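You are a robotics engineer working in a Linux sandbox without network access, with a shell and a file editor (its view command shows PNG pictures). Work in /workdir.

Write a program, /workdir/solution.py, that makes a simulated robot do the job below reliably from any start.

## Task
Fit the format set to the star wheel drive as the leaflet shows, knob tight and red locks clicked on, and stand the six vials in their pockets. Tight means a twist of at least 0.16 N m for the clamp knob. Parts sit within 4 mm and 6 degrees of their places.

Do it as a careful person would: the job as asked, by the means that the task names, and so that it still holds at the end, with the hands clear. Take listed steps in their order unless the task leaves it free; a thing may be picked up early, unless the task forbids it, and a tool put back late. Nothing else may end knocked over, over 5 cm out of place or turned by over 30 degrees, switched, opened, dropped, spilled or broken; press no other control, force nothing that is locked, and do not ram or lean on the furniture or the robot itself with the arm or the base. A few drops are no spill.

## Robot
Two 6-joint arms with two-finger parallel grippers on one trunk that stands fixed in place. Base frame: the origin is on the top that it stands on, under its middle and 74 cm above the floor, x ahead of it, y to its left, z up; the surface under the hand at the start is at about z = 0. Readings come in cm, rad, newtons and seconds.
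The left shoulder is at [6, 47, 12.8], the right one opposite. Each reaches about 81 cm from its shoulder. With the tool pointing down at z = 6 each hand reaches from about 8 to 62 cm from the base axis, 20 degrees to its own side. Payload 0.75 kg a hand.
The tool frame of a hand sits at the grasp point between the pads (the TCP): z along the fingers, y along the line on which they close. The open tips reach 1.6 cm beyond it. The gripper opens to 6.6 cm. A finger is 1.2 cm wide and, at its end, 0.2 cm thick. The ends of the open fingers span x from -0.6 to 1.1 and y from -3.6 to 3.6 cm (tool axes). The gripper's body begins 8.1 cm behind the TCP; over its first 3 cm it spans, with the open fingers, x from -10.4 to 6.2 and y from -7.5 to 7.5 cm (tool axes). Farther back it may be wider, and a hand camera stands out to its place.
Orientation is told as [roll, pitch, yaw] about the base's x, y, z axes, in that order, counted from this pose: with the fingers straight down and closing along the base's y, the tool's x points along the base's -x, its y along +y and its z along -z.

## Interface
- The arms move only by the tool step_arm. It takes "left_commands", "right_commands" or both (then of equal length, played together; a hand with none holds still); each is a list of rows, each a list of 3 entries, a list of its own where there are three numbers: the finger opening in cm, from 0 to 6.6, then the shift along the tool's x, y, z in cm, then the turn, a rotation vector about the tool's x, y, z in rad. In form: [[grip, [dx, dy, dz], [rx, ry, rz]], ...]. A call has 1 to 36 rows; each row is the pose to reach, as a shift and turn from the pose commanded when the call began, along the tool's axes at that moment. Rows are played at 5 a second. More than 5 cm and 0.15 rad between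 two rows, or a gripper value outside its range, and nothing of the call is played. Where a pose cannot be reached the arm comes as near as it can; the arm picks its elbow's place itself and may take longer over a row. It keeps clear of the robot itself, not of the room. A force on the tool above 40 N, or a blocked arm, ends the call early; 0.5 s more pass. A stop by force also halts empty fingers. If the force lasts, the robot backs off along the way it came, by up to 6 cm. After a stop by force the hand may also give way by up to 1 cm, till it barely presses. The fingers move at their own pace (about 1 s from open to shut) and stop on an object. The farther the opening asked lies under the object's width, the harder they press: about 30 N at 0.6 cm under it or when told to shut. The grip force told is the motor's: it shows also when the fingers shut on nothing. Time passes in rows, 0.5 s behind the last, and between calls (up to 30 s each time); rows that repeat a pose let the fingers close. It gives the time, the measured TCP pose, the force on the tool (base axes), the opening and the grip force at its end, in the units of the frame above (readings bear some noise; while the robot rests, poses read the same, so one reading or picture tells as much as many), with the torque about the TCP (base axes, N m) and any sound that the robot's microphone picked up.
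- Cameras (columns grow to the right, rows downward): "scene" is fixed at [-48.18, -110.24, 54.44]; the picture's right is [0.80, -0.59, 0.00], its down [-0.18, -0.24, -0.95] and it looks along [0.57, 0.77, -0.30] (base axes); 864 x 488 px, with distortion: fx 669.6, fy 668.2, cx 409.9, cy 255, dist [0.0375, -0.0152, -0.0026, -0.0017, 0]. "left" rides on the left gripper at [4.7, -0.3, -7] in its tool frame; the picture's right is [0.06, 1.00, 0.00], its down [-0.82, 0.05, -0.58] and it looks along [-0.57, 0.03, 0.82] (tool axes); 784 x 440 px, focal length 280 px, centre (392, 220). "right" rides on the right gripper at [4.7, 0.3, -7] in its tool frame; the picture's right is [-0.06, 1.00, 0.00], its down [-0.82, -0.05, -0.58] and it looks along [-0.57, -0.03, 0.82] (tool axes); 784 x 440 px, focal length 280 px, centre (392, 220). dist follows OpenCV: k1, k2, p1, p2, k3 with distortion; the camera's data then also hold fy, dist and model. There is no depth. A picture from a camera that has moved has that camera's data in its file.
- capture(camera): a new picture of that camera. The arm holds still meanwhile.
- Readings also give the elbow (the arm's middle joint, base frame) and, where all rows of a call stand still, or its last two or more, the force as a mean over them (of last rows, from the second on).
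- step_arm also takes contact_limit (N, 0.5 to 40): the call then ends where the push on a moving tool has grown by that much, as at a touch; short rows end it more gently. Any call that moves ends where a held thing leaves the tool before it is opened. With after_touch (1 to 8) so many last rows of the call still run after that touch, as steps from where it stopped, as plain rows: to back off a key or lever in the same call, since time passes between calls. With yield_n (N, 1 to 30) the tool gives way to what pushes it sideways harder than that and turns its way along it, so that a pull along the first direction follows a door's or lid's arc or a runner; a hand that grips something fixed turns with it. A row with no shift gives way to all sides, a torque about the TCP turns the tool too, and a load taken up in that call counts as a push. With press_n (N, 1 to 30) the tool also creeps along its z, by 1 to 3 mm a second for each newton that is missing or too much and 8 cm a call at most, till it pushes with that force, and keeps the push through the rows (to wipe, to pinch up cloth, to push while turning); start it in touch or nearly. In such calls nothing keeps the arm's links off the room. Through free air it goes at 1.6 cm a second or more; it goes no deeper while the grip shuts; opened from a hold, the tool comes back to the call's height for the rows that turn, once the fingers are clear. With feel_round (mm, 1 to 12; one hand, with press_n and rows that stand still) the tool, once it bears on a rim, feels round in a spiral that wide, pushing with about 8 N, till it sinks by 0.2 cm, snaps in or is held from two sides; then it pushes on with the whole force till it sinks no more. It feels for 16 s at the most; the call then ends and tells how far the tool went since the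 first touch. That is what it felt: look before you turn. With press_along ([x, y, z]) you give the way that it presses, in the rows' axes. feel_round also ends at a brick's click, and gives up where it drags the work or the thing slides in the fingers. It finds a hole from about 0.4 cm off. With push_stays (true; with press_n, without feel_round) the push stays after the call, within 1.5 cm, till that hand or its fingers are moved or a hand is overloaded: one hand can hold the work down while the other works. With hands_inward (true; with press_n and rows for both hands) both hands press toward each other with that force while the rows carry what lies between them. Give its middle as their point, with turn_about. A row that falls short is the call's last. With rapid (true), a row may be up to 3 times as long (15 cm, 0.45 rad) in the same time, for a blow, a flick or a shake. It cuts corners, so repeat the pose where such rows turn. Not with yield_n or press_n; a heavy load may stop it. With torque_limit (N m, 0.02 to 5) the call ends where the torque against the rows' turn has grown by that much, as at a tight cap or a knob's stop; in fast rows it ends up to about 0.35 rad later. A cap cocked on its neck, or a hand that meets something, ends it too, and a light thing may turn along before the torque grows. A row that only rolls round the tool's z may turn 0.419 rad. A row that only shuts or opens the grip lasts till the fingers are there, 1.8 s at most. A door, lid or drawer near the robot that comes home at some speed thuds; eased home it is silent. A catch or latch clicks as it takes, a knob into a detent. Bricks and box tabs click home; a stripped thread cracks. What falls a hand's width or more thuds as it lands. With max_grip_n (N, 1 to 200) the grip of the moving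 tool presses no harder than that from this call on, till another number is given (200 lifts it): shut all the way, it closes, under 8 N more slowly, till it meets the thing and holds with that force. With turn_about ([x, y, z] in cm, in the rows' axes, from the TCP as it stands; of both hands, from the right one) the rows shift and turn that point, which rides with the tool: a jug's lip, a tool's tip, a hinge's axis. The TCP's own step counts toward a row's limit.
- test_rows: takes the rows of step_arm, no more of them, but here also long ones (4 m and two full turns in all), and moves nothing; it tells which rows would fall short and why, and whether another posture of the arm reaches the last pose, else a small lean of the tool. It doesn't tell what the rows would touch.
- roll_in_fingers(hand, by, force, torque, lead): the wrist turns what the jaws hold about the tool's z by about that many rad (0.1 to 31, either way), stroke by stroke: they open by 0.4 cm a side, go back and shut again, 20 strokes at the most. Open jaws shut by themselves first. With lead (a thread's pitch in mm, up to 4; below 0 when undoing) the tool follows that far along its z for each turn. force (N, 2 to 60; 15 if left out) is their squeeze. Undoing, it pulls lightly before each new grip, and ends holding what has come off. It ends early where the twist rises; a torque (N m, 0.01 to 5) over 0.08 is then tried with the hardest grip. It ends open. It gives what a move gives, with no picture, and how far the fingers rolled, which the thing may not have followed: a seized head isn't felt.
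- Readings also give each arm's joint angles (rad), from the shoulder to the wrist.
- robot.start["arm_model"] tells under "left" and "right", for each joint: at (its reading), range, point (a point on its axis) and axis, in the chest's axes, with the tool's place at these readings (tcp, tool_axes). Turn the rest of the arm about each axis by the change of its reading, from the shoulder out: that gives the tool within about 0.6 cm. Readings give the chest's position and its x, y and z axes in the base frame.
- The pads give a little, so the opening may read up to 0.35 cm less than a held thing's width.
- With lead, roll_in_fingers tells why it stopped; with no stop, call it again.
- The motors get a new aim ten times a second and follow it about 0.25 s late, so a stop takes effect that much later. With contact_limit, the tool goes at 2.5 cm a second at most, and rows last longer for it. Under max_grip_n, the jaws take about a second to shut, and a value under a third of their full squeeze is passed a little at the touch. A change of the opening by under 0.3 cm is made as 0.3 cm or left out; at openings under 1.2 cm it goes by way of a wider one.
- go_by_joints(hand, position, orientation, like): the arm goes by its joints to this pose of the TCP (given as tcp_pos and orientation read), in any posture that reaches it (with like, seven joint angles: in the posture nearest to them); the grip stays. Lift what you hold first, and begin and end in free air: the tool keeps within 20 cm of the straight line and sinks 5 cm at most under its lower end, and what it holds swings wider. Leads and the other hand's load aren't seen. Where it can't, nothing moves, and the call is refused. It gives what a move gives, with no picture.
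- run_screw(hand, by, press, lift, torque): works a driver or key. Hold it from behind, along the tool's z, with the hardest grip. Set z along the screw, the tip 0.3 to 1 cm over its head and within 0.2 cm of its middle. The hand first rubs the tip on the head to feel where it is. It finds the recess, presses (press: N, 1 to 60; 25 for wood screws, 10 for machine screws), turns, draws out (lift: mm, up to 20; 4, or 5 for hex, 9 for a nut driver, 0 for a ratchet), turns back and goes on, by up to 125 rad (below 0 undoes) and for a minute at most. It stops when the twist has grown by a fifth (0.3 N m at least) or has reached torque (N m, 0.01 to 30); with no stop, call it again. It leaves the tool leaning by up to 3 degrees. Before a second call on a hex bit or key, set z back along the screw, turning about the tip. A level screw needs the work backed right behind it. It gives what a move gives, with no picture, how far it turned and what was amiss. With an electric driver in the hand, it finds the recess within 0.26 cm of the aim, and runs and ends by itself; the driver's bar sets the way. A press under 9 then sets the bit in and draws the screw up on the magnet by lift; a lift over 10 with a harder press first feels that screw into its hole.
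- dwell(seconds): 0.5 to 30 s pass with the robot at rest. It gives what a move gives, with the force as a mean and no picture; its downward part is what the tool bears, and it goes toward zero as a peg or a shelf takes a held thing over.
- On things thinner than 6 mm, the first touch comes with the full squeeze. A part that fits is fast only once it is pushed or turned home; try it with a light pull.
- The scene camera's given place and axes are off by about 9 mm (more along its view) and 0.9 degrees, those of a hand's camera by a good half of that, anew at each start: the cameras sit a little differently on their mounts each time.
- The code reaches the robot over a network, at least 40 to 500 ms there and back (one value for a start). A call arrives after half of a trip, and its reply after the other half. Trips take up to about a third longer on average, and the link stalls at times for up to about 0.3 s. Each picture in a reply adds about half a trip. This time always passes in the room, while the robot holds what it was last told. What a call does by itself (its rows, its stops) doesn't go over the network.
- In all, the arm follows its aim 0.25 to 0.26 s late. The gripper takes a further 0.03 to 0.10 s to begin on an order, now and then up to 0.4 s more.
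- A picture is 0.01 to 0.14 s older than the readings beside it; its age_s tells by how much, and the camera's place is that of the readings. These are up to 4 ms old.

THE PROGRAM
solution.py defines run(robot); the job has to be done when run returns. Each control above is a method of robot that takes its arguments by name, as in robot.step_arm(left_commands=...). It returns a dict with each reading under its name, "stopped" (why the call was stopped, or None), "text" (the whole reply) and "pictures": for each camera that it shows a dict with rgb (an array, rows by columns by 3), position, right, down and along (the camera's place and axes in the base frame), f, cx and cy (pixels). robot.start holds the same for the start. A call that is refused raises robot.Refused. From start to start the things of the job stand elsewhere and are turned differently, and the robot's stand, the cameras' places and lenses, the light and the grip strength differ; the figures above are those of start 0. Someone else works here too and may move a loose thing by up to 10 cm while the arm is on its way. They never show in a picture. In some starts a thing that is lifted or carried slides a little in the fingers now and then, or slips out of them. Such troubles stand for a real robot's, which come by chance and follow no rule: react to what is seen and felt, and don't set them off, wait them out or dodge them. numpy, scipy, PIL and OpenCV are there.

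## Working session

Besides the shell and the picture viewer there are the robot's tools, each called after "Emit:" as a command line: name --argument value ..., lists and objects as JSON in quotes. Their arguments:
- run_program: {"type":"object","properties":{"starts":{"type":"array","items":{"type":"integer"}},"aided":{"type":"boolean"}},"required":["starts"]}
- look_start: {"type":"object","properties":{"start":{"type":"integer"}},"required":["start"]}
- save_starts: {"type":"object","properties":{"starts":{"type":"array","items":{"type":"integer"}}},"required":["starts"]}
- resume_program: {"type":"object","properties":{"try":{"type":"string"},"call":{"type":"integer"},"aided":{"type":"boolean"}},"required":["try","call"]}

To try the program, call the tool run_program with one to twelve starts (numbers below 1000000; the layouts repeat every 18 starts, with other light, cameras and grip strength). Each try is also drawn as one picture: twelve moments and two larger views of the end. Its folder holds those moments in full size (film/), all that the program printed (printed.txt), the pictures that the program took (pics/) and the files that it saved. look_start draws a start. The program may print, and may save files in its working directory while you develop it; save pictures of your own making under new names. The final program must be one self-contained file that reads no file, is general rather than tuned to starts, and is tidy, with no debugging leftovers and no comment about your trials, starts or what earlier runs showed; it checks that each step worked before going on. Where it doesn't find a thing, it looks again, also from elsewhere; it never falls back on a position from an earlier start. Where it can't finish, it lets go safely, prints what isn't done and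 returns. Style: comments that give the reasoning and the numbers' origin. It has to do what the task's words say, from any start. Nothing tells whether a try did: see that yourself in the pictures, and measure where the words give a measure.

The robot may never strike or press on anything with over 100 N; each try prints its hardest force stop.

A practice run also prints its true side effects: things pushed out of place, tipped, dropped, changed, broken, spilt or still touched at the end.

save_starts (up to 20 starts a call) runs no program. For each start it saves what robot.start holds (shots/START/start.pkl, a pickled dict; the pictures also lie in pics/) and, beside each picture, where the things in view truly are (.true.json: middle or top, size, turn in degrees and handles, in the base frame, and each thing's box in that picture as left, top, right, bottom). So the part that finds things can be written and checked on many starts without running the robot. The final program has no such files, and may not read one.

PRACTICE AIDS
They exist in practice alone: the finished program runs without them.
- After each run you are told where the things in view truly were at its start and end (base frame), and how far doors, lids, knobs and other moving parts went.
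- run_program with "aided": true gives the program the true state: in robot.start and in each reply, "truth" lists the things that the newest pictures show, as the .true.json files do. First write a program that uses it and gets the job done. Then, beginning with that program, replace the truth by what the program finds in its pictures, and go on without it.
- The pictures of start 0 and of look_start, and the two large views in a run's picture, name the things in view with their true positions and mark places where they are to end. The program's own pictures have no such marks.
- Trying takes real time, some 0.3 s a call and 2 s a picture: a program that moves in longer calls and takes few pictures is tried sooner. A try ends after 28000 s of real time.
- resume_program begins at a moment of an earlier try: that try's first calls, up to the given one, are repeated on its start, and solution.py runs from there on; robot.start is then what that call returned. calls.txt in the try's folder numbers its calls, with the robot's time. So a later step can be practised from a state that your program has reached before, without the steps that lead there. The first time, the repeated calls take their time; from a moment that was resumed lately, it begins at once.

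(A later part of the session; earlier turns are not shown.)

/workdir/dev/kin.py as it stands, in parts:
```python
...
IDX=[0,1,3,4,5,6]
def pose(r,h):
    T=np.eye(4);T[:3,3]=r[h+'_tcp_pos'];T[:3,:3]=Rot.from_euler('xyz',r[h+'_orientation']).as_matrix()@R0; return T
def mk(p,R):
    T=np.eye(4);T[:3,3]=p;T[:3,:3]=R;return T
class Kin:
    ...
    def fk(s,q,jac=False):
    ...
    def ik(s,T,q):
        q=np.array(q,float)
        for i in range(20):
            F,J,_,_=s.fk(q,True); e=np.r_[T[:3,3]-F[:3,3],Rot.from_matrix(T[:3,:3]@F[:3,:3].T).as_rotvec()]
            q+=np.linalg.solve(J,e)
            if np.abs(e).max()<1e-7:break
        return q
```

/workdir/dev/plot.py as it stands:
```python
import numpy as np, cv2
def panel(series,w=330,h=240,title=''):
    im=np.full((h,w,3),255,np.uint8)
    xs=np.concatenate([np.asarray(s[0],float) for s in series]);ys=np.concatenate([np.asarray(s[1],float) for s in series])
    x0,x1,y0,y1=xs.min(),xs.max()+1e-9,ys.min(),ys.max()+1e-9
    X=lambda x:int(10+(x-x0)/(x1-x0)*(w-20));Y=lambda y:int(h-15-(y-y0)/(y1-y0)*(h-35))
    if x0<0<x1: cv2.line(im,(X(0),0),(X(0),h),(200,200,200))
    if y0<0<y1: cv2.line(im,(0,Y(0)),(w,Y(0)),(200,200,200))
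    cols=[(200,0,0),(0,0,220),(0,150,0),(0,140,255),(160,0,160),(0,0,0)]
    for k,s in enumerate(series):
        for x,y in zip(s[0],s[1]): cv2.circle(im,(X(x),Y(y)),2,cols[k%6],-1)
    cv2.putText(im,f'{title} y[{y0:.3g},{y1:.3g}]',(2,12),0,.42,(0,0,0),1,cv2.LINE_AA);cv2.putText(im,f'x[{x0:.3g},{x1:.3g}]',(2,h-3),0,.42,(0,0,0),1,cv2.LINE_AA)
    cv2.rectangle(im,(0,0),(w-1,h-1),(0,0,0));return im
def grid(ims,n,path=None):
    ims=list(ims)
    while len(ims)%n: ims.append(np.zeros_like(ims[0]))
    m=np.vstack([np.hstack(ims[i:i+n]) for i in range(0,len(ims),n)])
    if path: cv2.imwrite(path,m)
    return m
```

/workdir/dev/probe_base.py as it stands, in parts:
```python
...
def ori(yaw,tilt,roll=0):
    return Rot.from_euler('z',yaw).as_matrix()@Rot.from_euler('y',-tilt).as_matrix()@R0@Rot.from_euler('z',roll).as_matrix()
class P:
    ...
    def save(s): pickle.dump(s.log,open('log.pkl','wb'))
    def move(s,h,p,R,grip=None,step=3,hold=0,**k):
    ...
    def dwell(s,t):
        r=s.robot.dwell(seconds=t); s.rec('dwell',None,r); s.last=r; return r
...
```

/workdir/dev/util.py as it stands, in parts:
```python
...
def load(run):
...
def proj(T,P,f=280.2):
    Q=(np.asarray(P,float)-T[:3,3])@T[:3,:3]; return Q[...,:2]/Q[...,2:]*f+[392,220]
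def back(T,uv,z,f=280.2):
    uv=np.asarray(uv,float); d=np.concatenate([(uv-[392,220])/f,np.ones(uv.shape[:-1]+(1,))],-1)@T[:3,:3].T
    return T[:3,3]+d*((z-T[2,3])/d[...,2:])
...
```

View /workdir/viz/a.png

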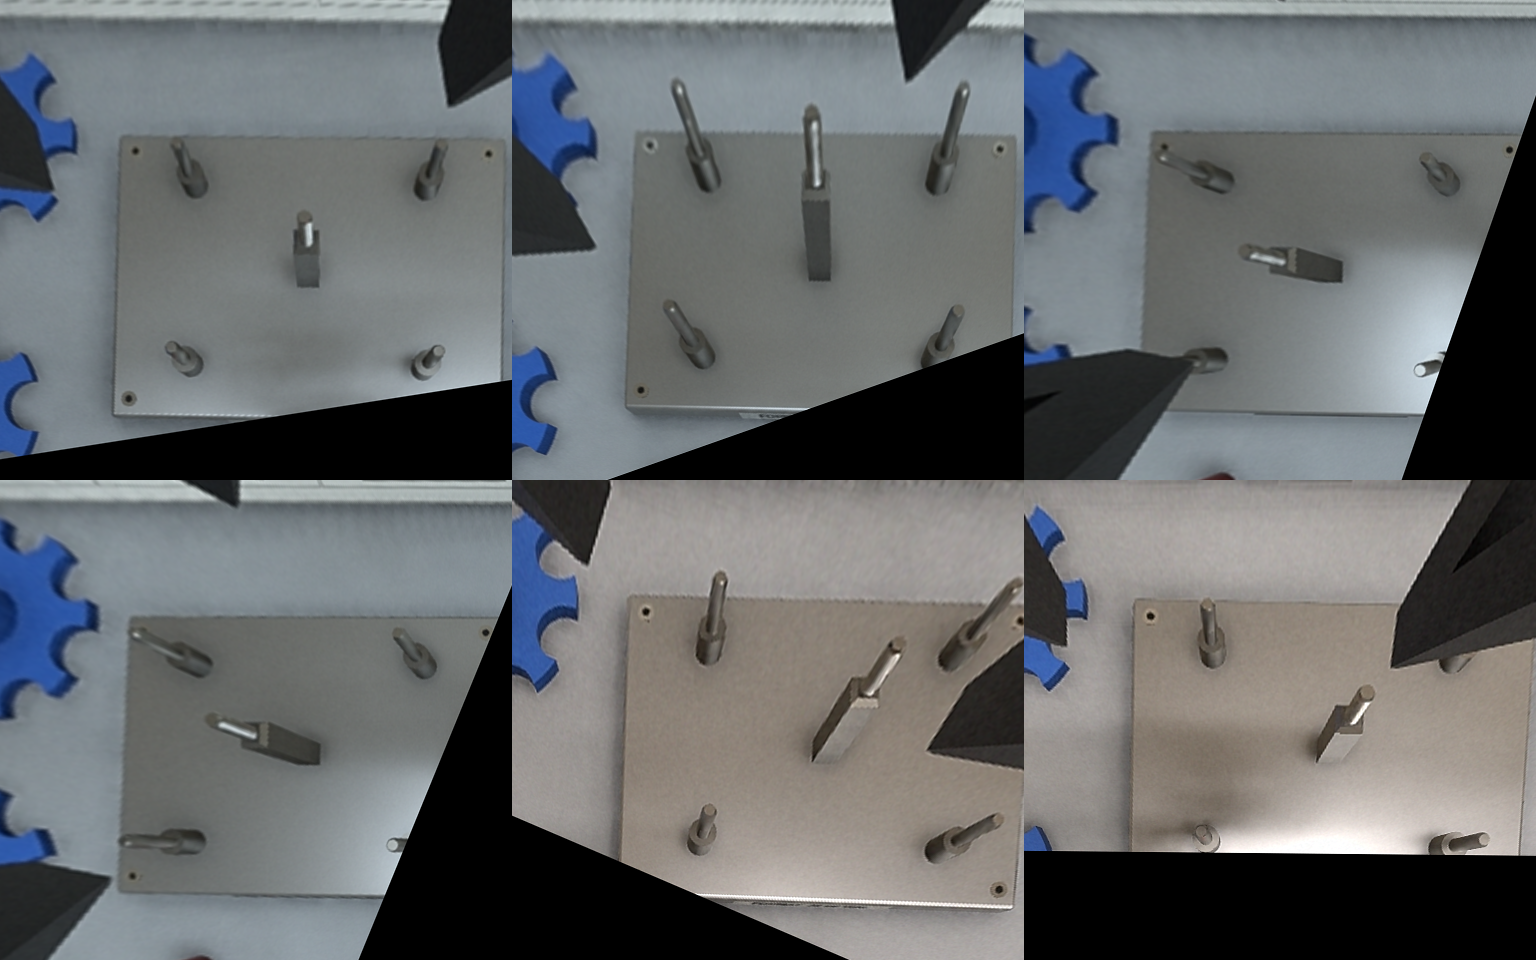

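```bash
cd /workdir/dev; cat > edge0.py <<'E'
from util import *
from scipy.optimize import least_squares
def seg(a,b,n,m=0.06):
    a=np.array(a,float);b=np.array(b,float);t=np.linspace(m,1-m,n)[:,None]
    return np.hstack([a+(b-a)*t,np.tile((b-a)/np.linalg.norm(b-a),(n,1))])
def arc(c,r,z,n,a0=0,a1=2*np.pi):
    a=a0+(np.arange(n)+.5)/n*(a1-a0)
    return np.c_[c[0]+r*np.cos(a),c[1]+r*np.sin(a),a*0+z,-np.sin(a),np.cos(a),a*0]
def sides(eye,c,r,z0,z1,n):
    d=eye[:2]-c; a=np.arctan2(d[1],d[0]); b=np.arccos(min(1,r/np.linalg.norm(d)))
    return np.vstack([seg([*(c+r*np.array([np.cos(a+s*b),np.sin(a+s*b)])),z0],[*(c+r*np.array([np.cos(a+s*b),np.sin(a+s*b)])),z1],n,.12) for s in(-1,1)])
def front(eye,c,r,z,n):
    d=eye[:2]-c; a=np.arctan2(d[1],d[0]); return arc(c,r,z,n,a-1.4,a+1.4)
def hidden(P,eye,solids):
    h=np.zeros(len(P),bool); D=eye-P
    for c,r,z0,z1 in solids:
        ta=(z0-P[:,2])/D[:,2]; tb=(z1-P[:,2])/D[:,2]; t0=np.maximum(np.minimum(ta,tb),0); t1=np.maximum(ta,tb)
        t=np.clip(((c-P[:,:2])*D[:,:2]).sum(1)/(D[:,:2]**2).sum(1),t0,t1)
        h|=(t1>t0+1e-3)&(np.linalg.norm(P[:,:2]+t[:,None]*D[:,:2]-c,axis=1)<r)
    return h
def fingers(img):
    g=cv2.GaussianBlur(img,(0,0),1.5).max(2); m=(g<75).astype(np.uint8); m[:120]=0
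    m=cv2.morphologyEx(m,cv2.MORPH_OPEN,np.ones((5,5)))
    n,l=cv2.connectedComponents(m); keep=set(l[-1])|set(l[250:,0])|set(l[250:,-1]); keep.discard(0)
    return cv2.dilate(np.isin(l,list(keep)).astype(np.uint8),np.ones((7,7)))>0
def profiles(img,uv,n,R,st=.5):
    s=np.arange(-R-1,R+1.01,st); t=np.c_[-n[:,1],n[:,0]]; acc=0
    for k in(-1,0,1):
        X=(uv[:,None]+s[None,:,None]*n[:,None]+k*t[:,None]).astype(np.float32)
        acc=acc+cv2.remap(img,X[...,0],X[...,1],cv2.INTER_LINEAR,borderMode=cv2.BORDER_REPLACE)
    k=int(round(1/st)); g=np.linalg.norm((acc[:,2*k:]-acc[:,:-2*k]).reshape(len(uv),len(s)-2*k,-1),axis=2)/6
    return s[k:-k],g
def normals(T,E):
    uv=proj(T,E[:,:3]); t=proj(T,E[:,:3]+.01*E[:,3:])-uv; t/=np.linalg.norm(t,axis=1)[:,None]+1e-12
    return uv,np.c_[-t[:,1],t[:,0]]
def ok(v,uv):
    i=np.round(uv).astype(int); g=(i[:,0]>3)&(i[:,0]<780)&(i[:,1]>3)&(i[:,1]<436)
    g[g]=~v['mask'][i[g,1],i[g,0]]; return g
def peaks(v,uv,n,R,sig):
    s,g=profiles(v['F'],uv,n,R); pk=np.zeros_like(g,bool); pk[:,1:-1]=(g[:,1:-1]>=g[:,:-2])&(g[:,1:-1]>g[:,2:])
    sc=np.where(pk,g/(g+8)*np.exp(-s**2/2/sig**2),0); j=np.clip(sc.argmax(1),1,len(s)-2); i=np.arange(len(uv))
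    a,b,c=g[i,j-1],g[i,j],g[i,j+1]; d=s[j]+.5*np.clip(.5*(a-c)/(a-2*b+c-1e-9),-1,1)
    return d,np.where(sc.max(1)>0,b**2/(b**2+25),0)
def upd(T,x):
    return mk(T[:3,3]+x[:3],Rot.from_rotvec(x[3:]).as_matrix()@T[:3,:3])
def prep(v):
    v['F']=cv2.GaussianBlur(v['img'].astype(np.float32),(0,0),.6); v['mask']=fingers(v['img'])
def coarse(v,T,E,R=30):
    uv,n=normals(T,E); g=ok(v,uv); uv=uv[g];n=n[g]
    F=cv2.GaussianBlur(v['F'].mean(2),(0,0),1.2); gx=cv2.Sobel(F,-1,1,0)/8; gy=cv2.Sobel(F,-1,0,1)/8; gx[v['mask']]=0;gy[v['mask']]=0
    gx=np.pad(gx,R);gy=np.pad(gy,R); S=0
    for (u,w),(a,b) in zip(np.round(uv).astype(int),n):
        x=gx[w:w+2*R+1,u:u+2*R+1];y=gy[w:w+2*R+1,u:u+2*R+1]; q=np.abs(x*a+y*b)-.5*np.abs(x*b-y*a); S=S+np.clip(q,0,5)
    j,i=np.unravel_index(S.argmax(),S.shape); return np.array([i-R,j-R])
def draw(v,T,E,z=2,box=None):
    uv=proj(T,E[:,:3]); im=cv2.resize(v['img'],None,fx=z,fy=z,interpolation=cv2.INTER_CUBIC)
    for p in uv: cv2.circle(im,tuple(np.round((p+.5)*z-.5).astype(int).tolist()),1,(0,255,255),-1)
    return im
E
cat > ba1.py <<'E'
from edge0 import *
names='hx hy sx sy sr px py r1 z1 r2 z2 a zs r3 z3'.split()
g0=np.array([8.75,12,7.75,11,.22,5.4,7.5,.75,3.4,.38,6.4,.7,6.3,.4,8.8])
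def model(g,eye):
    hx,hy,sx,sy,sr,px,py,r1,z1,r2,z2,a,zs,r3,z3=g; E=[];S=[];lab=[]
    def add(e,l): E.append(e);lab.extend([l]*len(e))
    Q=[(1,1),(-1,1),(-1,-1),(1,-1)]
    for k,(i,j) in enumerate(Q):
        i2,j2=Q[(k+1)%4]; add(seg([i*hx,j*hy,1.2],[i2*hx,j2*hy,1.2],16),0)
        add(arc([i*sx,j*sy],sr,1.25,8),1); c=np.array([i*px,j*py])
        add(sides(eye,c,r1,1.2,z1,4),2);add(front(eye,c,r1,1.2,5),3);add(arc(c,r1,z1,10),4);add(sides(eye,c,r2,z1,z2,6),5);add(arc(c,r2,z2,8),6)
        S+=[(c,r1-.03,1.2,z1-.02),(c,r2-.03,z1,z2-.02)]
        add(seg([i*a,j*a,1.2],[i*a,j*a,zs],8),7);add(seg([i*a,j*a,zs],[i2*a,j2*a,zs],3,.2),8);add(seg([i*a,j*a,1.2],[i2*a,j2*a,1.2],3,.2),9)
    c=np.zeros(2);add(sides(eye,c,r3,zs,z3,6),10);add(arc(c,r3,z3,8),11);S+=[(c,a*.98,1.2,zs-.02),(c,r3-.03,zs,z3-.02)]
    E=np.vstack(E); return E,~hidden(E[:,:3],eye,S),np.array(lab)
def fit(v,T,g):
    E,vis,lab=model(g,T[:3,3]); E=E[vis]
    for R,sig in((8,4),(6,3),(4,2),(3,1.5),(3,1)):
        uv,n=normals(T,E);k=ok(v,uv);d,w=peaks(v,uv[k],n[k],R,sig);tg=uv[k]+d[:,None]*n[k]
        r=least_squares(lambda x:np.r_[((proj(upd(T,x),E[k,:3])-tg)*n[k]).sum(1)*w,x*[.3,.3,.3,10,10,10]],np.zeros(6),loss='cauchy',f_scale=sig*.4); T=upd(T,r.x)
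    return T,np.mean((np.abs(r.fun[:-6])<.7)&(w>.4))
if __name__=='__main__':
    L,V=load(4); V=V[2:46]; P=mk([28.1,-4.4,0],Rot.from_euler('z',-.012).as_matrix())
    for v in V:
        prep(v); T=np.linalg.inv(P)@v['T']; E,vis,_=model(g0,T[:3,3]); d=coarse(v,T,E[vis])
        c=proj(T,[0,0,1.2]); T[:3,3]-=back(T,c+d,1.2)-[0,0,1.2]
        v['C'],q=fit(v,T,g0)
    g=g0.copy()
    for it in range(6):
        H=np.eye(len(g))*1e-2;b=np.zeros(len(g));H[3,3]+=1e7;qs=[]
        for v in V:
            v['C'],q=fit(v,v['C'],g);T=v['C'];qs.append(q)
            E,vis,lab=model(g,T[:3,3]);uv,n=normals(T,E);k=ok(v,uv)&vis;d,w=peaks(v,uv[k],n[k],5,2.5 if it<3 else 1.2)
            w=w/np.sqrt(1+(d/(1.5 if it<3 else .6))**2)
            f=lambda x:((proj(upd(T,x[:6]),model(g+x[6:],T[:3,3])[0][k,:3])-uv[k])*n[k]).sum(1)*w
            J=np.array([f(e*1e-4)/1e-4 for e in np.eye(6+len(g))]).T;A=J[:,:6];B=J[:,6:];B=B-A@np.linalg.lstsq(A,B,rcond=None)[0]
            H+=B.T@B;b+=B.T@(d*w)
        g+=np.linalg.solve(H,b);print(dict(zip(names,g.round(3).tolist())),np.mean(qs),np.min(qs))
    pickle.dump((g,[v['C'] for v in V]),open('ba1.pkl','wb'))
    ims=[]
    for i in(0,3,28,31):
        v=V[i];E,vis,_=model(g,v['C'][:3,3]);ims.append(draw(v,v['C'],E[vis])[:460,330:1130])
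    grid(ims,2,'../viz/a.png')
E
time python3 ba1.py
```

```text
Traceback (most recent call last):
  File "/workdir/dev/ba1.py", line 27, in <module>
    v['C'],q=fit(v,T,g0)
             ~~~^^^^^^^^
  File "/workdir/dev/ba1.py", line 19, in fit
    uv,n=normals(T,E);k=ok(v,uv);d,w=peaks(v,uv[k],n[k],R,sig);tg=uv[k]+d[:,None]*n[k]
                                     ~~~~~^^^^^^^^^^^^^^^^^^^^
  File "/workdir/dev/edge0.py", line 40, in peaks
    s,g=profiles(v['F'],uv,n,R); pk=np.zeros_like(g,bool); pk[:,1:-1]=(g[:,1:-1]>=g[:,:-2])&(g[:,1:-1]>g[:,2:])
        ~~~~~~~~^^^^^^^^^^^^^^^
  File "/workdir/dev/edge0.py", line 30, in profiles
    acc=acc+cv2.remap(img,X[...,0],X[...,1],cv2.INTER_LINEAR,borderMode=cv2.BORDER_REPLACE)
                                                                        ^^^^^^^^^^^^^^^^^^
AttributeError: module 'cv2' has no attribute 'BORDER_REPLACE'

real	0m0.768s
user	0m0.782s
sys	0m0.117s
```

View /workdir/viz/a.png

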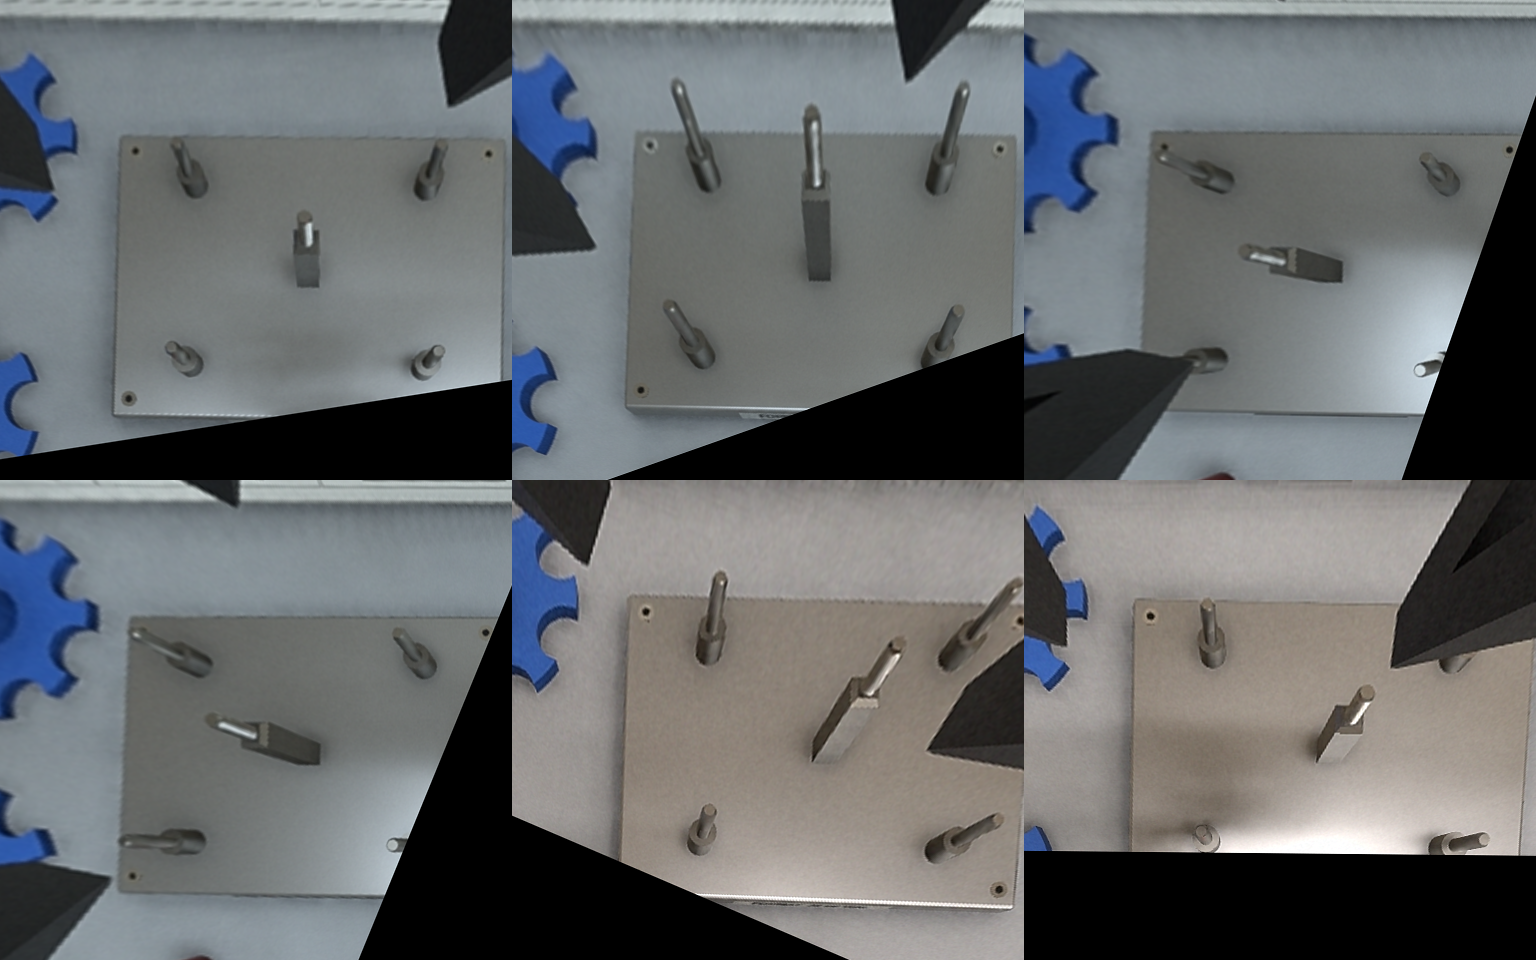

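```bash
cd /workdir/dev; sed -i 's/BORDER_REPLACE/BORDER_REPLICATE/' edge0.py; time python3 ba1.py
```

```text
{'hx': 8.77, 'hy': 11.996, 'sx': 7.753, 'sy': 11.0, 'sr': 0.204, 'px': 5.421, 'py': 7.466, 'r1': 0.735, 'z1': 3.37, 'r2': 0.363, 'z2': 6.345, 'a': 0.68, 'zs': 6.232, 'r3': 0.378, 'z3': 8.755} 0.5027055713764687 0.3862815884476534
{'hx': 8.787, 'hy': 12.0, 'sx': 7.764, 'sy': 11.0, 'sr': 0.198, 'px': 5.441, 'py': 7.43, 'r1': 0.72, 'z1': 3.332, 'r2': 0.351, 'z2': 6.301, 'a': 0.675, 'zs': 6.189, 'r3': 0.366, 'z3': 8.731} 0.5270029858525822 0.38362068965517243
{'hx': 8.798, 'hy': 11.999, 'sx': 7.773, 'sy': 11.0, 'sr': 0.196, 'px': 5.464, 'py': 7.39, 'r1': 0.706, 'z1': 3.29, 'r2': 0.341, 'z2': 6.26, 'a': 0.675, 'zs': 6.153, 'r3': 0.359, 'z3': 8.701} 0.5264101971579122 0.40860215053763443
{'hx': 8.8, 'hy': 11.997, 'sx': 7.775, 'sy': 11.0, 'sr': 0.197, 'px': 5.472, 'py': 7.371, 'r1': 0.699, 'z1': 3.283, 'r2': 0.34, 'z2': 6.255, 'a': 0.676, 'zs': 6.137, 'r3': 0.363, 'z3': 8.694} 0.5355808659661052 0.4352517985611511
{'hx': 8.801, 'hy': 11.994, 'sx': 7.775, 'sy': 11.0, 'sr': 0.197, 'px': 5.482, 'py': 7.349, 'r1': 0.693, 'z1': 3.277, 'r2': 0.339, 'z2': 6.252, 'a': 0.676, 'zs': 6.112, 'r3': 0.365, 'z3': 8.679} 0.5437124324410778 0.4596774193548387
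{'hx': 8.802, 'hy': 11.988, 'sx': 7.774, 'sy': 11.0, 'sr': 0.197, 'px': 5.492, 'py': 7.323, 'r1': 0.687, 'z1': 3.264, 'r2': 0.338, 'z2': 6.241, 'a': 0.677, 'zs': 6.078, 'r3': 0.366, 'z3': 8.655} 0.547745962867593 0.43951612903225806
real	0m17.203s
user	0m17.176s
sys	0m0.268s
```

View /workdir/viz/a.png

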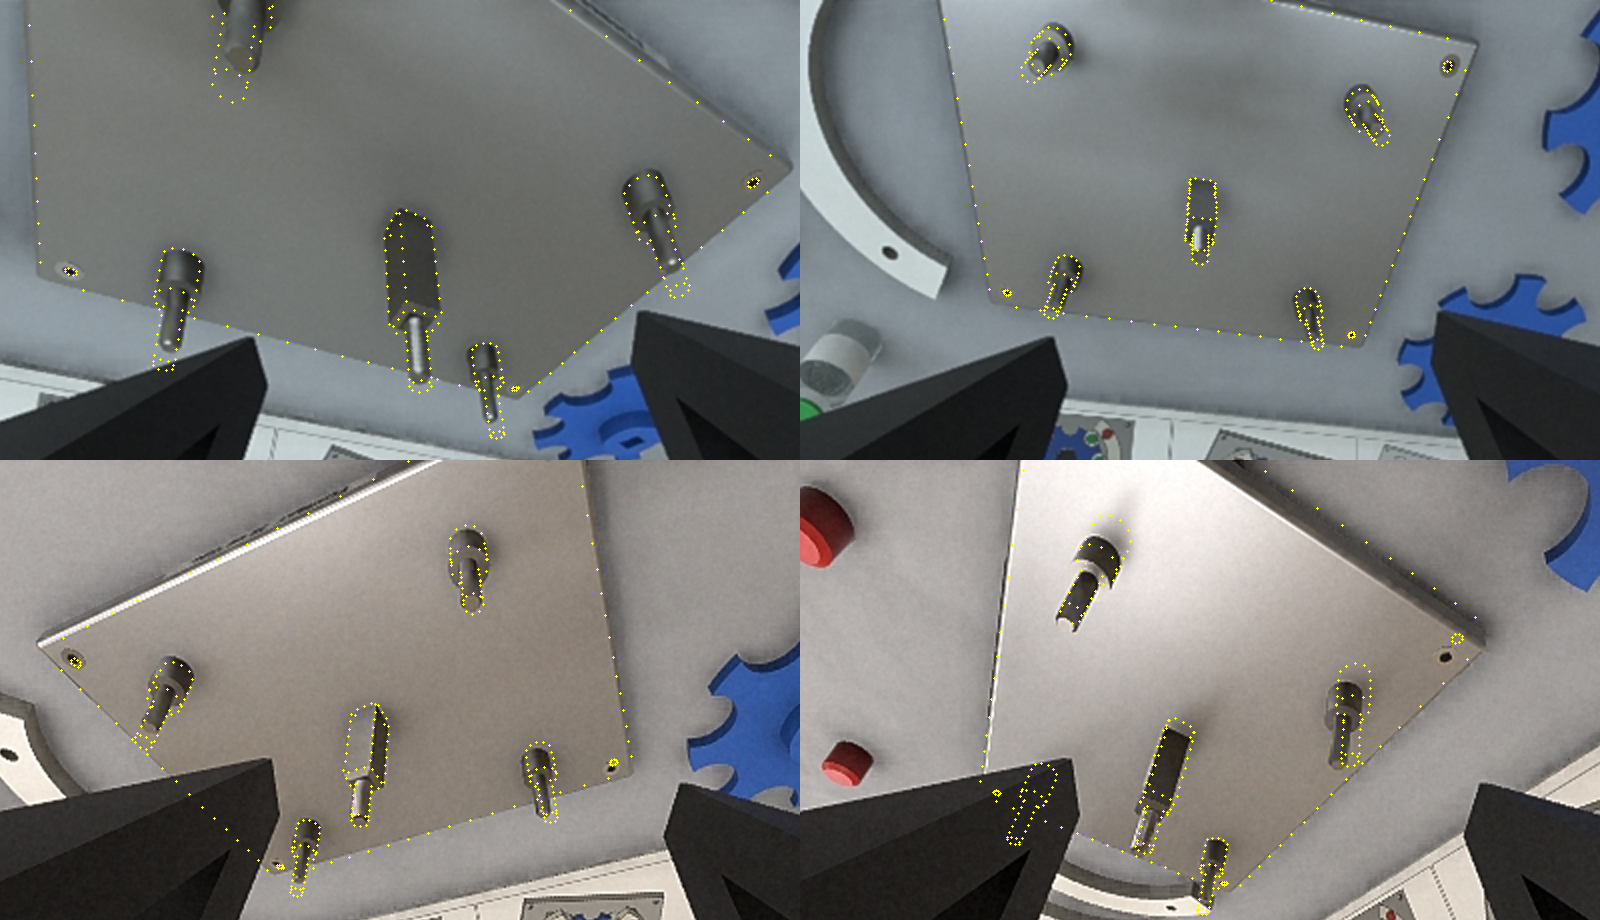

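```bash
cd /workdir/dev; python3 - <<'E'
s=open('ba1.py').read()
s=s.replace("g0=np.array([8.75,12,7.75,11,.22,5.4,7.5,.75,3.4,.38,6.4,.7,6.3,.4,8.8])","g0=np.array([8.8,12,7.8,11,.2,5.5,7.3,.68,2.8,.35,5.5,.68,6.1,.38,8.35])")
s=s.replace("    for it in range(6):","    rng=np.random.default_rng(0)\n    for it in range(16):").replace("it<3","it<9")
s=s.replace("T=v['C'];qs.append(q)","""T=v['C']
            if it in(2,6,10):
                for _ in range(8):
                    w=rng.normal(0,.015,3);c=np.array([0,0,1.2]);T2=upd(T,np.r_[np.cross(w,T[:3,3]-c)+rng.normal(0,.25,3),w]);T2,q2=fit(v,T2,g)
                    if q2>q:q=q2;T=T2
                v['C']=T
            qs.append(q)""")
s=s.replace("print(dict","it%3==0 and print(dict")
open('ba1.py','w').write(s)
E
time python3 ba1.py
```

```text
{'hx': 8.803, 'hy': 11.983, 'sx': 7.79, 'sy': 11.0, 'sr': 0.198, 'px': 5.533, 'py': 7.243, 'r1': 0.709, 'z1': 2.797, 'r2': 0.342, 'z2': 5.44, 'a': 0.678, 'zs': 6.003, 'r3': 0.374, 'z3': 8.338} 0.6154005047731478 0.5135135135135135
{'hx': 8.812, 'hy': 11.974, 'sx': 7.787, 'sy': 11.0, 'sr': 0.199, 'px': 5.599, 'py': 7.176, 'r1': 0.774, 'z1': 2.73, 'r2': 0.368, 'z2': 5.301, 'a': 0.684, 'zs': 5.768, 'r3': 0.364, 'z3': 8.301} 0.8254799977042243 0.5151515151515151
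{'hx': 8.817, 'hy': 11.986, 'sx': 7.788, 'sy': 11.0, 'sr': 0.199, 'px': 5.604, 'py': 7.177, 'r1': 0.775, 'z1': 2.723, 'r2': 0.375, 'z2': 5.272, 'a': 0.685, 'zs': 5.767, 'r3': 0.362, 'z3': 8.302} 0.8576162268747646 0.6168831168831169
{'hx': 8.819, 'hy': 11.989, 'sx': 7.789, 'sy': 11.0, 'sr': 0.198, 'px': 5.603, 'py': 7.176, 'r1': 0.773, 'z1': 2.738, 'r2': 0.38, 'z2': 5.261, 'a': 0.683, 'zs': 5.773, 'r3': 0.367, 'z3': 8.303} 0.8533206365771768 0.7681159420289855
{'hx': 8.82, 'hy': 11.986, 'sx': 7.789, 'sy': 11.0, 'sr': 0.198, 'px': 5.603, 'py': 7.176, 'r1': 0.772, 'z1': 2.745, 'r2': 0.383, 'z2': 5.245, 'a': 0.682, 'zs': 5.778, 'r3': 0.374, 'z3': 8.297} 0.8584329596873808 0.7892376681614349
{'hx': 8.821, 'hy': 11.984, 'sx': 7.789, 'sy': 11.0, 'sr': 0.198, 'px': 5.603, 'py': 7.176, 'r1': 0.772, 'z1': 2.746, 'r2': 0.384, 'z2': 5.243, 'a': 0.682, 'zs': 5.779, 'r3': 0.374, 'z3': 8.296} 0.8572778028241138 0.7892376681614349
real	1m2.529s
user	1m2.482s
sys	0m0.263s
```

View /workdir/viz/a.png

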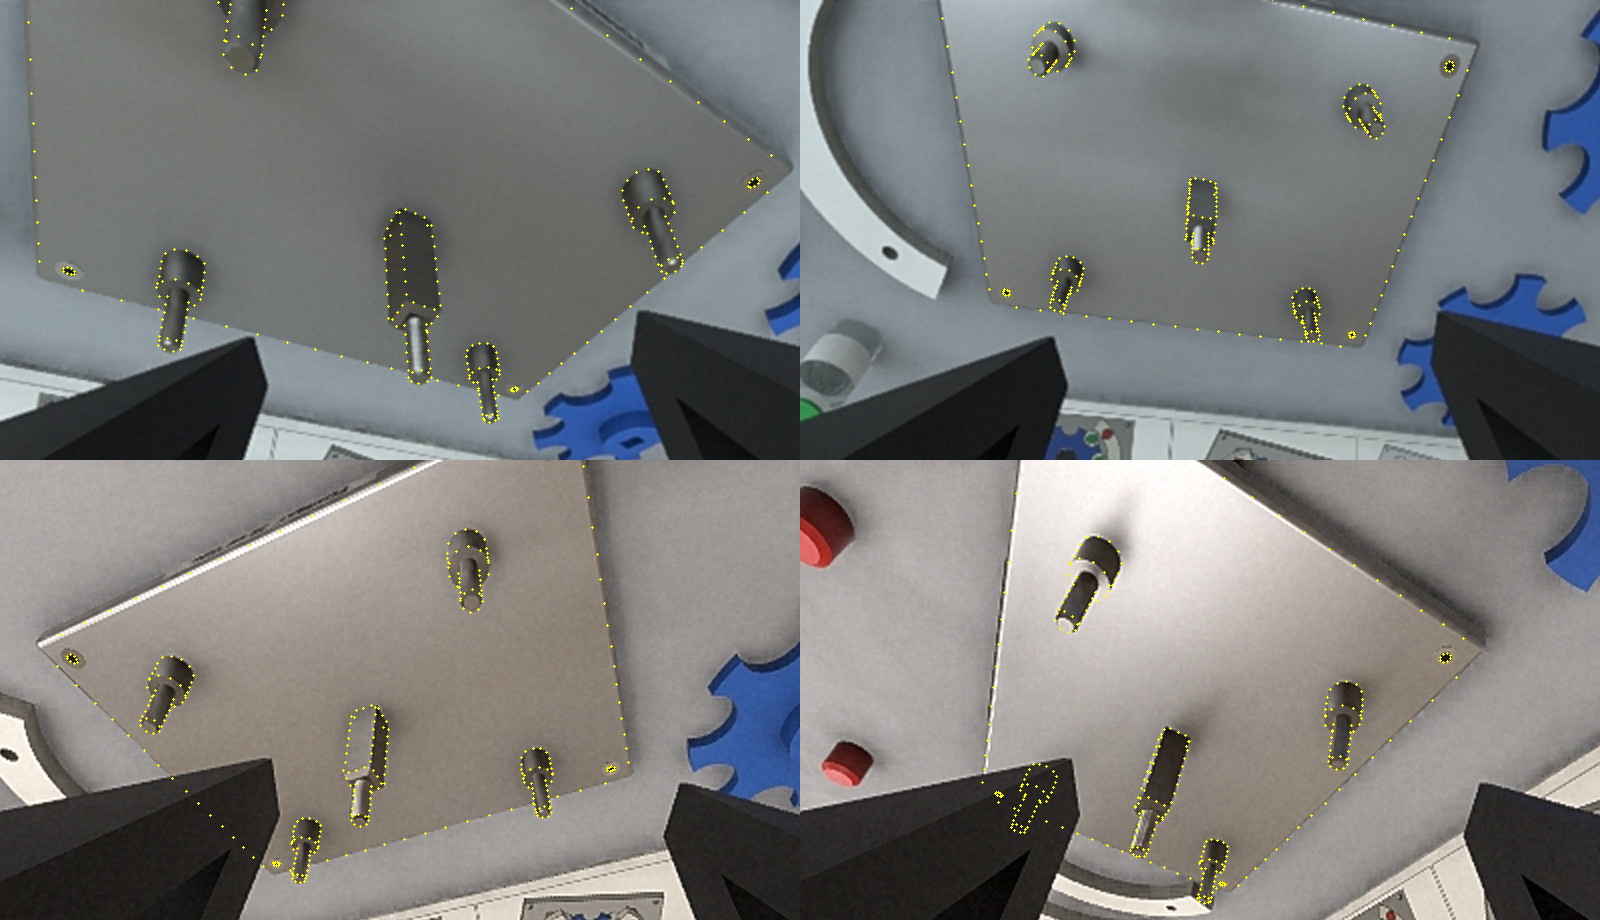

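```bash
cd /workdir/dev; cat > an3.py <<'E'
from edge0 import *
L,V=load(4); V=V[2:46]; g,Cs=pickle.load(open('ba1.pkl','rb'))
def nominal_mount(h):
    s=1 if h=='left' else -1
    R=Rot.from_matrix(np.array([[s*.06,-.818,-.573],[.998,s*.049,s*.035],[0,-.574,.819]])).as_matrix(); return mk([4.7,-s*.3,-7],R)
K={h:Kin(L[0]['r'],h) for h in('left','right')}
for v,C in zip(V,Cs):
    h=v['hand'];v['C']=C; v['tool']=v['T']@np.linalg.inv(nominal_mount(h)); v['q']=K[h].ik(v['tool'],np.array(v['r'][h+'_joint angles'])[IDX])
def true(v,pl):
    C=v['C'].copy(); C[:3,3]=(C[:3,3]-[0,0,1.2])*pl[3]+[0,0,1.2]; return mk([pl[0],pl[1],0],Rot.from_euler('z',pl[2]).as_matrix())@C
def diff(A,B): return np.r_[A[:3,3]-B[:3,3],Rot.from_matrix(A[:3,:3]@B[:3,:3].T).as_rotvec()]
if __name__=='__main__':
  for v in V[::2]:
    d=diff(true(v,[28,-4.3,0,1.043])@np.linalg.inv(nominal_mount(v['hand'])),v['tool']); print(v['hand'][0],v['q'].round(2),d[:3].round(2),np.degrees(d[3:]).round(1))
  def grav(h,q):
    T,J,A,P=K[h].fk(q,True); tau=np.zeros(6)
    ms=[(1,(P[1]+P[2])/2,.8),(2,(P[2]+P[4])/2,.8),(4,P[4]+(T[:3,3]-P[4])*.4,.9)]
    for j,c,m in ms:
        for i in range(6 if j==4 else j+1): tau[i]+=A[i]@np.cross(c-P[i],[0,0,-m*9.81])/100
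    return tau
  for v in V: v['g']=grav(v['hand'],v['q'])
  for mode in('mount','off','off+sag','off+sag+sign'):
    def res(x):
        out=[]
        for v in V:
            h=v['hand'];p=x[4:28] if h=='left' else x[28:]
            q=v['q'].copy()
            if 'off' in mode:q+=p[6:12]
            if 'sag' in mode:q+=p[12:18]*v['g']
            if 'sign' in mode:q+=p[18:24]*np.tanh(v['g']/.05)
            T=K[h].fk(q)@mk(p[:3],Rot.from_rotvec(p[3:6]).as_matrix())
            out.append(diff(true(v,x[:4])@np.linalg.inv(nominal_mount(h)),T)*[1,1,1,20,20,20])
        return np.r_[np.ravel(out),x[4:]*np.tile(np.r_[[.1]*3,[3]*3,[1]*18],2)]
    r=least_squares(res,np.r_[28,-4.3,0,1.04,np.zeros(48)]); e=r.fun[:-48].reshape(-1,6)
    print(mode,r.x[:4],'rms',e[:,:3].std(0),np.degrees(e[:,3:].std(0)/20)); print(r.x[4:].reshape(2,4,6))
E
python3 an3.py
```

```text
r [ 1.32 -0.01  1.93 -0.34  0.87  0.93] [-1.    0.09  0.85] [ 1.  -1.2  1.4]
r [ 1.21  0.26  1.38 -0.11  1.39  0.75] [-0.63  0.35  0.89] [ 0.9 -1.   1.2]
r [ 1.51  0.21  1.56 -0.48  1.29  1.24] [-1.16  0.33  0.72] [ 0.8 -0.8  1.7]
r [ 0.97 -0.05  1.67  0.06  1.25 -0.33] [-0.49 -0.17  1.01] [ 1.1 -1.2  1. ]
r [ 1.1  -0.03  1.83 -0.04  0.94 -0.03] [-0.68 -0.08  0.93] [ 1.2 -1.4  1. ]
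r [ 0.98 -0.16  1.82  0.13  1.13 -0.31] [-0.55 -0.23  1.01] [ 1.1 -1.4  0.8]
r [ 1.3   0.09  1.56 -0.24  1.27  0.77] [-0.84  0.27  0.95] [ 0.9 -1.1  1.3]
r [ 1.41  0.09  1.57 -0.31  1.33  0.95] [-1.    0.31  0.89] [ 0.9 -1.   1.4]
r [1.14 0.49 0.94 0.01 1.71 0.91] [-0.42  0.37  0.95] [ 1.1 -1.   1. ]
r [ 1.26  0.4   1.15 -0.16  1.51  1.  ] [-0.66  0.34  0.84] [ 1.2 -1.1  1.3]
r [ 1.39  0.3   1.37 -0.32  1.35  1.22] [-0.93  0.4   0.8 ] [ 1.  -1.   1.5]
r [ 1.56  0.06  1.67 -0.5   1.29  1.33] [-1.21  0.32  0.78] [ 0.7 -0.8  1.6]
r [ 1.16 -0.14  1.86 -0.12  1.07  0.27] [-0.8  -0.06  0.94] [ 1.2 -1.4  1.2]
r [ 1.29 -0.12  1.84 -0.19  1.07  0.53] [-0.96  0.05  0.96] [ 1.1 -1.3  1.2]
l [ 1.45  0.2   1.42 -0.34  1.35  1.03] [0.44 0.41 0.66] [1.1 2.5 2.4]
l [ 1.39  0.08  1.71 -0.35  1.09  1.02] [0.46 0.45 0.57] [0.9 2.4 2.6]
l [ 1.45  0.4   1.14 -0.36  1.49  1.38] [0.64 0.37 0.75] [1.4 2.8 2.3]
l [ 1.27  0.43  1.1  -0.18  1.52  1.19] [0.62 0.31 0.76] [1.2 3.1 1.8]
l [ 1.24  0.55  0.96 -0.08  1.58  0.99] [0.52 0.21 0.78] [1.1 2.9 1.5]
l [ 1.05  0.33  1.09  0.03  1.64 -0.38] [-0.1   0.31  0.91] [0.4 2.5 1.1]
l [ 1.27  0.5   0.75 -0.09  1.83  1.  ] [0.59 0.34 0.94] [1.2 3.  1.1]
l [ 0.9  -0.05  1.83  0.28  0.99 -0.56] [-0.04  0.15  0.84] [-0.2  3.2  1.2]
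mount [28.06  -4.745  0.002  1.039] rms [0.125 0.108 0.128] [0.872 0.62  0.41 ]
[[[-0.63  -0.021 -0.515  0.005  0.04  -0.036]
  [ 0.     0.    -0.    -0.     0.     0.   ]
  [ 0.    -0.     0.    -0.    -0.    -0.   ]
  [ 0.    -0.     0.    -0.     0.    -0.   ]]

 [[ 0.42   0.169 -0.998 -0.008 -0.025 -0.022]
  [ 0.     0.     0.     0.     0.     0.   ]
  [ 0.     0.     0.     0.     0.     0.   ]
  [ 0.     0.     0.     0.     0.     0.   ]]]
off [27.939 -3.908  0.019  1.023] rms [0.043 0.035 0.041] [0.13  0.135 0.059]
[[[-0.43  -0.42   0.052 -0.005  0.002 -0.002]
  [-0.026 -0.007 -0.003  0.04   0.039  0.017]
  [ 0.    -0.     0.    -0.    -0.    -0.   ]
  [ 0.    -0.    -0.    -0.     0.     0.   ]]

 [[-0.009  0.065 -0.502 -0.001 -0.008 -0.002]
  [ 0.015  0.001  0.002 -0.004 -0.024 -0.02 ]
  [ 0.     0.     0.     0.     0.     0.   ]
  [ 0.     0.     0.     0.     0.     0.   ]]]
off+sag [27.987 -3.92   0.019  1.023] rms [0.042 0.034 0.041] [0.12  0.121 0.064]
[[[-0.457 -0.438 -0.04  -0.004  0.002 -0.002]
  [-0.027 -0.003 -0.01   0.04   0.04   0.017]
  [ 0.    -0.     0.002  0.    -0.021  0.   ]
  [ 0.     0.     0.     0.    -0.    -0.   ]]

 [[-0.002  0.078 -0.547 -0.002 -0.007 -0.002]
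  [ 0.014  0.003  0.004 -0.005 -0.024 -0.02 ]
  [-0.    -0.    -0.    -0.004 -0.012  0.   ]
  [ 0.     0.     0.     0.     0.     0.   ]]]
off+sag+sign [27.967 -3.93   0.019  1.024] rms [0.043 0.034 0.041] [0.116 0.12  0.062]
[[[-0.459 -0.449 -0.046 -0.004  0.001 -0.002]
  [-0.026 -0.002 -0.009  0.04   0.043  0.017]
  [-0.    -0.     0.004 -0.001 -0.015  0.   ]
  [-0.    -0.002 -0.009  0.001 -0.004  0.002]]

 [[ 0.008  0.071 -0.565 -0.002 -0.007 -0.002]
  [ 0.014  0.001  0.002 -0.005 -0.024 -0.021]
  [-0.    -0.     0.    -0.003 -0.01   0.   ]
  [ 0.     0.001  0.002 -0.    -0.001  0.004]]]
```

```bash
cd /workdir
cat dev/probe_base.py > solution.py; cat >> solution.py <<'E'
def run(robot):
    p=P(robot); h='right'
    p.move('left',[25,35,28],ori(0,0))
    R=ori(1.1,0.1); t=np.array([28,-4,17.])
    p.move(h,t,R)
    for i in range(8): p.move(h,t,R)
    for i in range(3): p.dwell(5)
    for d in ([0,0,-.1],[0,0,.1],[.045,.09,0],[-.045,-.09,0],[.09,-.045,0],[-.09,.045,0]):
        for i in range(16):
            t=t+d; p.move(h,t,R)
    p.save()
E
```

```text
(no output)
```

Emit:
run_program --starts '[0]'

```text
start 0: the program ran to its end; ended at 126 s after 109 calls; force stops 0; side effects: none; picture: runs/005_start0/film.png
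truly, at the start (base frame, cm): bronze thrust ring middle [45.5, 37.9, 1.6], turned 157.0 degrees; thick steel washer middle [40.2, 45.6, 0.4], turned -43.0 degrees; star wheel middle [19.3, 20.4, 1.1], turned -88.0 degrees; star wheel middle [37.2, 18.5, 1.1], turned -110.0 degrees; curved guide middle [28.5, -22.4, 0.7], turned -82.0 degrees; curved guide middle [27.1, -30.7, 0.7], turned -88.0 degrees; test vial middle [38.6, -40.2, 3.9], turned -78.0 degrees; test vial middle [19.0, -44.8, 3.9], turned 137.0 degrees; test vial middle [41.7, -25.8, 3.9], turned 155.0 degrees; test vial middle [56.4, -30.0, 3.9], turned -14.0 degrees; test vial middle [19.9, -38.6, 3.9], turned -81.0 degrees; test vial middle [40.0, -53.4, 3.9], turned 11.0 degrees; clamp knob middle [20.1, 39.6, 1.6], turned 163.0 degrees; quick lock middle [11.4, -2.1, 1.1], turned 18.0 degrees; quick lock middle [10.8, -19.1, 1.1], turned -117.0 degrees; quick lock middle [13.6, 3.6, 1.1], turned 64.0 degrees
truly, at the end (base frame, cm): bronze thrust ring middle [45.5, 37.9, 1.6], turned 157.0 degrees; thick steel washer middle [40.2, 45.6, 0.4], turned -43.0 degrees; star wheel middle [19.3, 20.4, 1.1], turned -88.0 degrees; star wheel middle [37.2, 18.5, 1.1], turned -110.0 degrees; curved guide middle [28.5, -22.4, 0.7], turned -82.0 degrees; curved guide middle [27.1, -30.7, 0.7], turned -88.0 degrees; test vial middle [38.6, -40.2, 3.9], turned -78.0 degrees; test vial middle [19.0, -44.8, 3.9], turned 137.0 degrees; test vial middle [41.7, -25.8, 3.9], turned 155.0 degrees; test vial middle [56.4, -30.0, 3.9], turned -14.0 degrees; test vial middle [19.9, -38.6, 3.9], turned -81.0 degrees; test vial middle [40.0, -53.4, 3.9], turned 11.0 degrees; clamp knob middle [20.1, 39.6, 1.6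], turned 163.0 degrees; quick lock middle [11.4, -2.1, 1.1], turned 18.0 degrees; quick lock middle [10.8, -19.1, 1.1], turned -117.0 degrees; quick lock middle [13.6, 3.6, 1.1], turned 64.0 degrees
```

```bash
cd /workdir/dev; cat > an2.py <<'E'
from util import *
import sys
L,V=load(int(sys.argv[1]))
h='right';K=Kin(L[0]['r'],h);D=[]
for e in L[2:]:
    r=e['r']
    if h+'_tcp_pos' not in r: continue
    q=np.array(r[h+'_joint angles'])[IDX]; T=pose(r,h)
    q=K.ik(T,q); qc=K.ik(mk(*e['cmd'][h]),q); T,J,A,P=K.fk(q,True)
    D.append(np.r_[q,qc,J[:3,:3].T@r[h+'_ft_force']/100,J[3:,3:].T@r[h+'_ft_torque'],T[:3,3],e['cmd'][h][0]])
D=np.array(D);n=np.arange(len(D))
ims=[panel([(n,D[:,j]),(n,D[:,6+j])],520,230,f'q{j}') for j in range(3)]+[panel([(n,D[:,12+j])],520,200,f'tau{j}') for j in range(3)]
ims2=[panel([(n,D[:,j]),(n,D[:,6+j])],520,230,f'q{j}') for j in range(3,6)]+[panel([(n,D[:,12+j])],520,200,f'tau{j}') for j in range(3,6)]
cv2.imwrite('../viz/a.png',np.vstack([np.hstack(ims[:3]),np.hstack(ims[3:]),np.hstack(ims2[:3]),np.hstack(ims2[3:])]))
E
ls ../runs; python3 an2.py 5
```

```text
002_start1
003_start0
004_start0
005_start0
```

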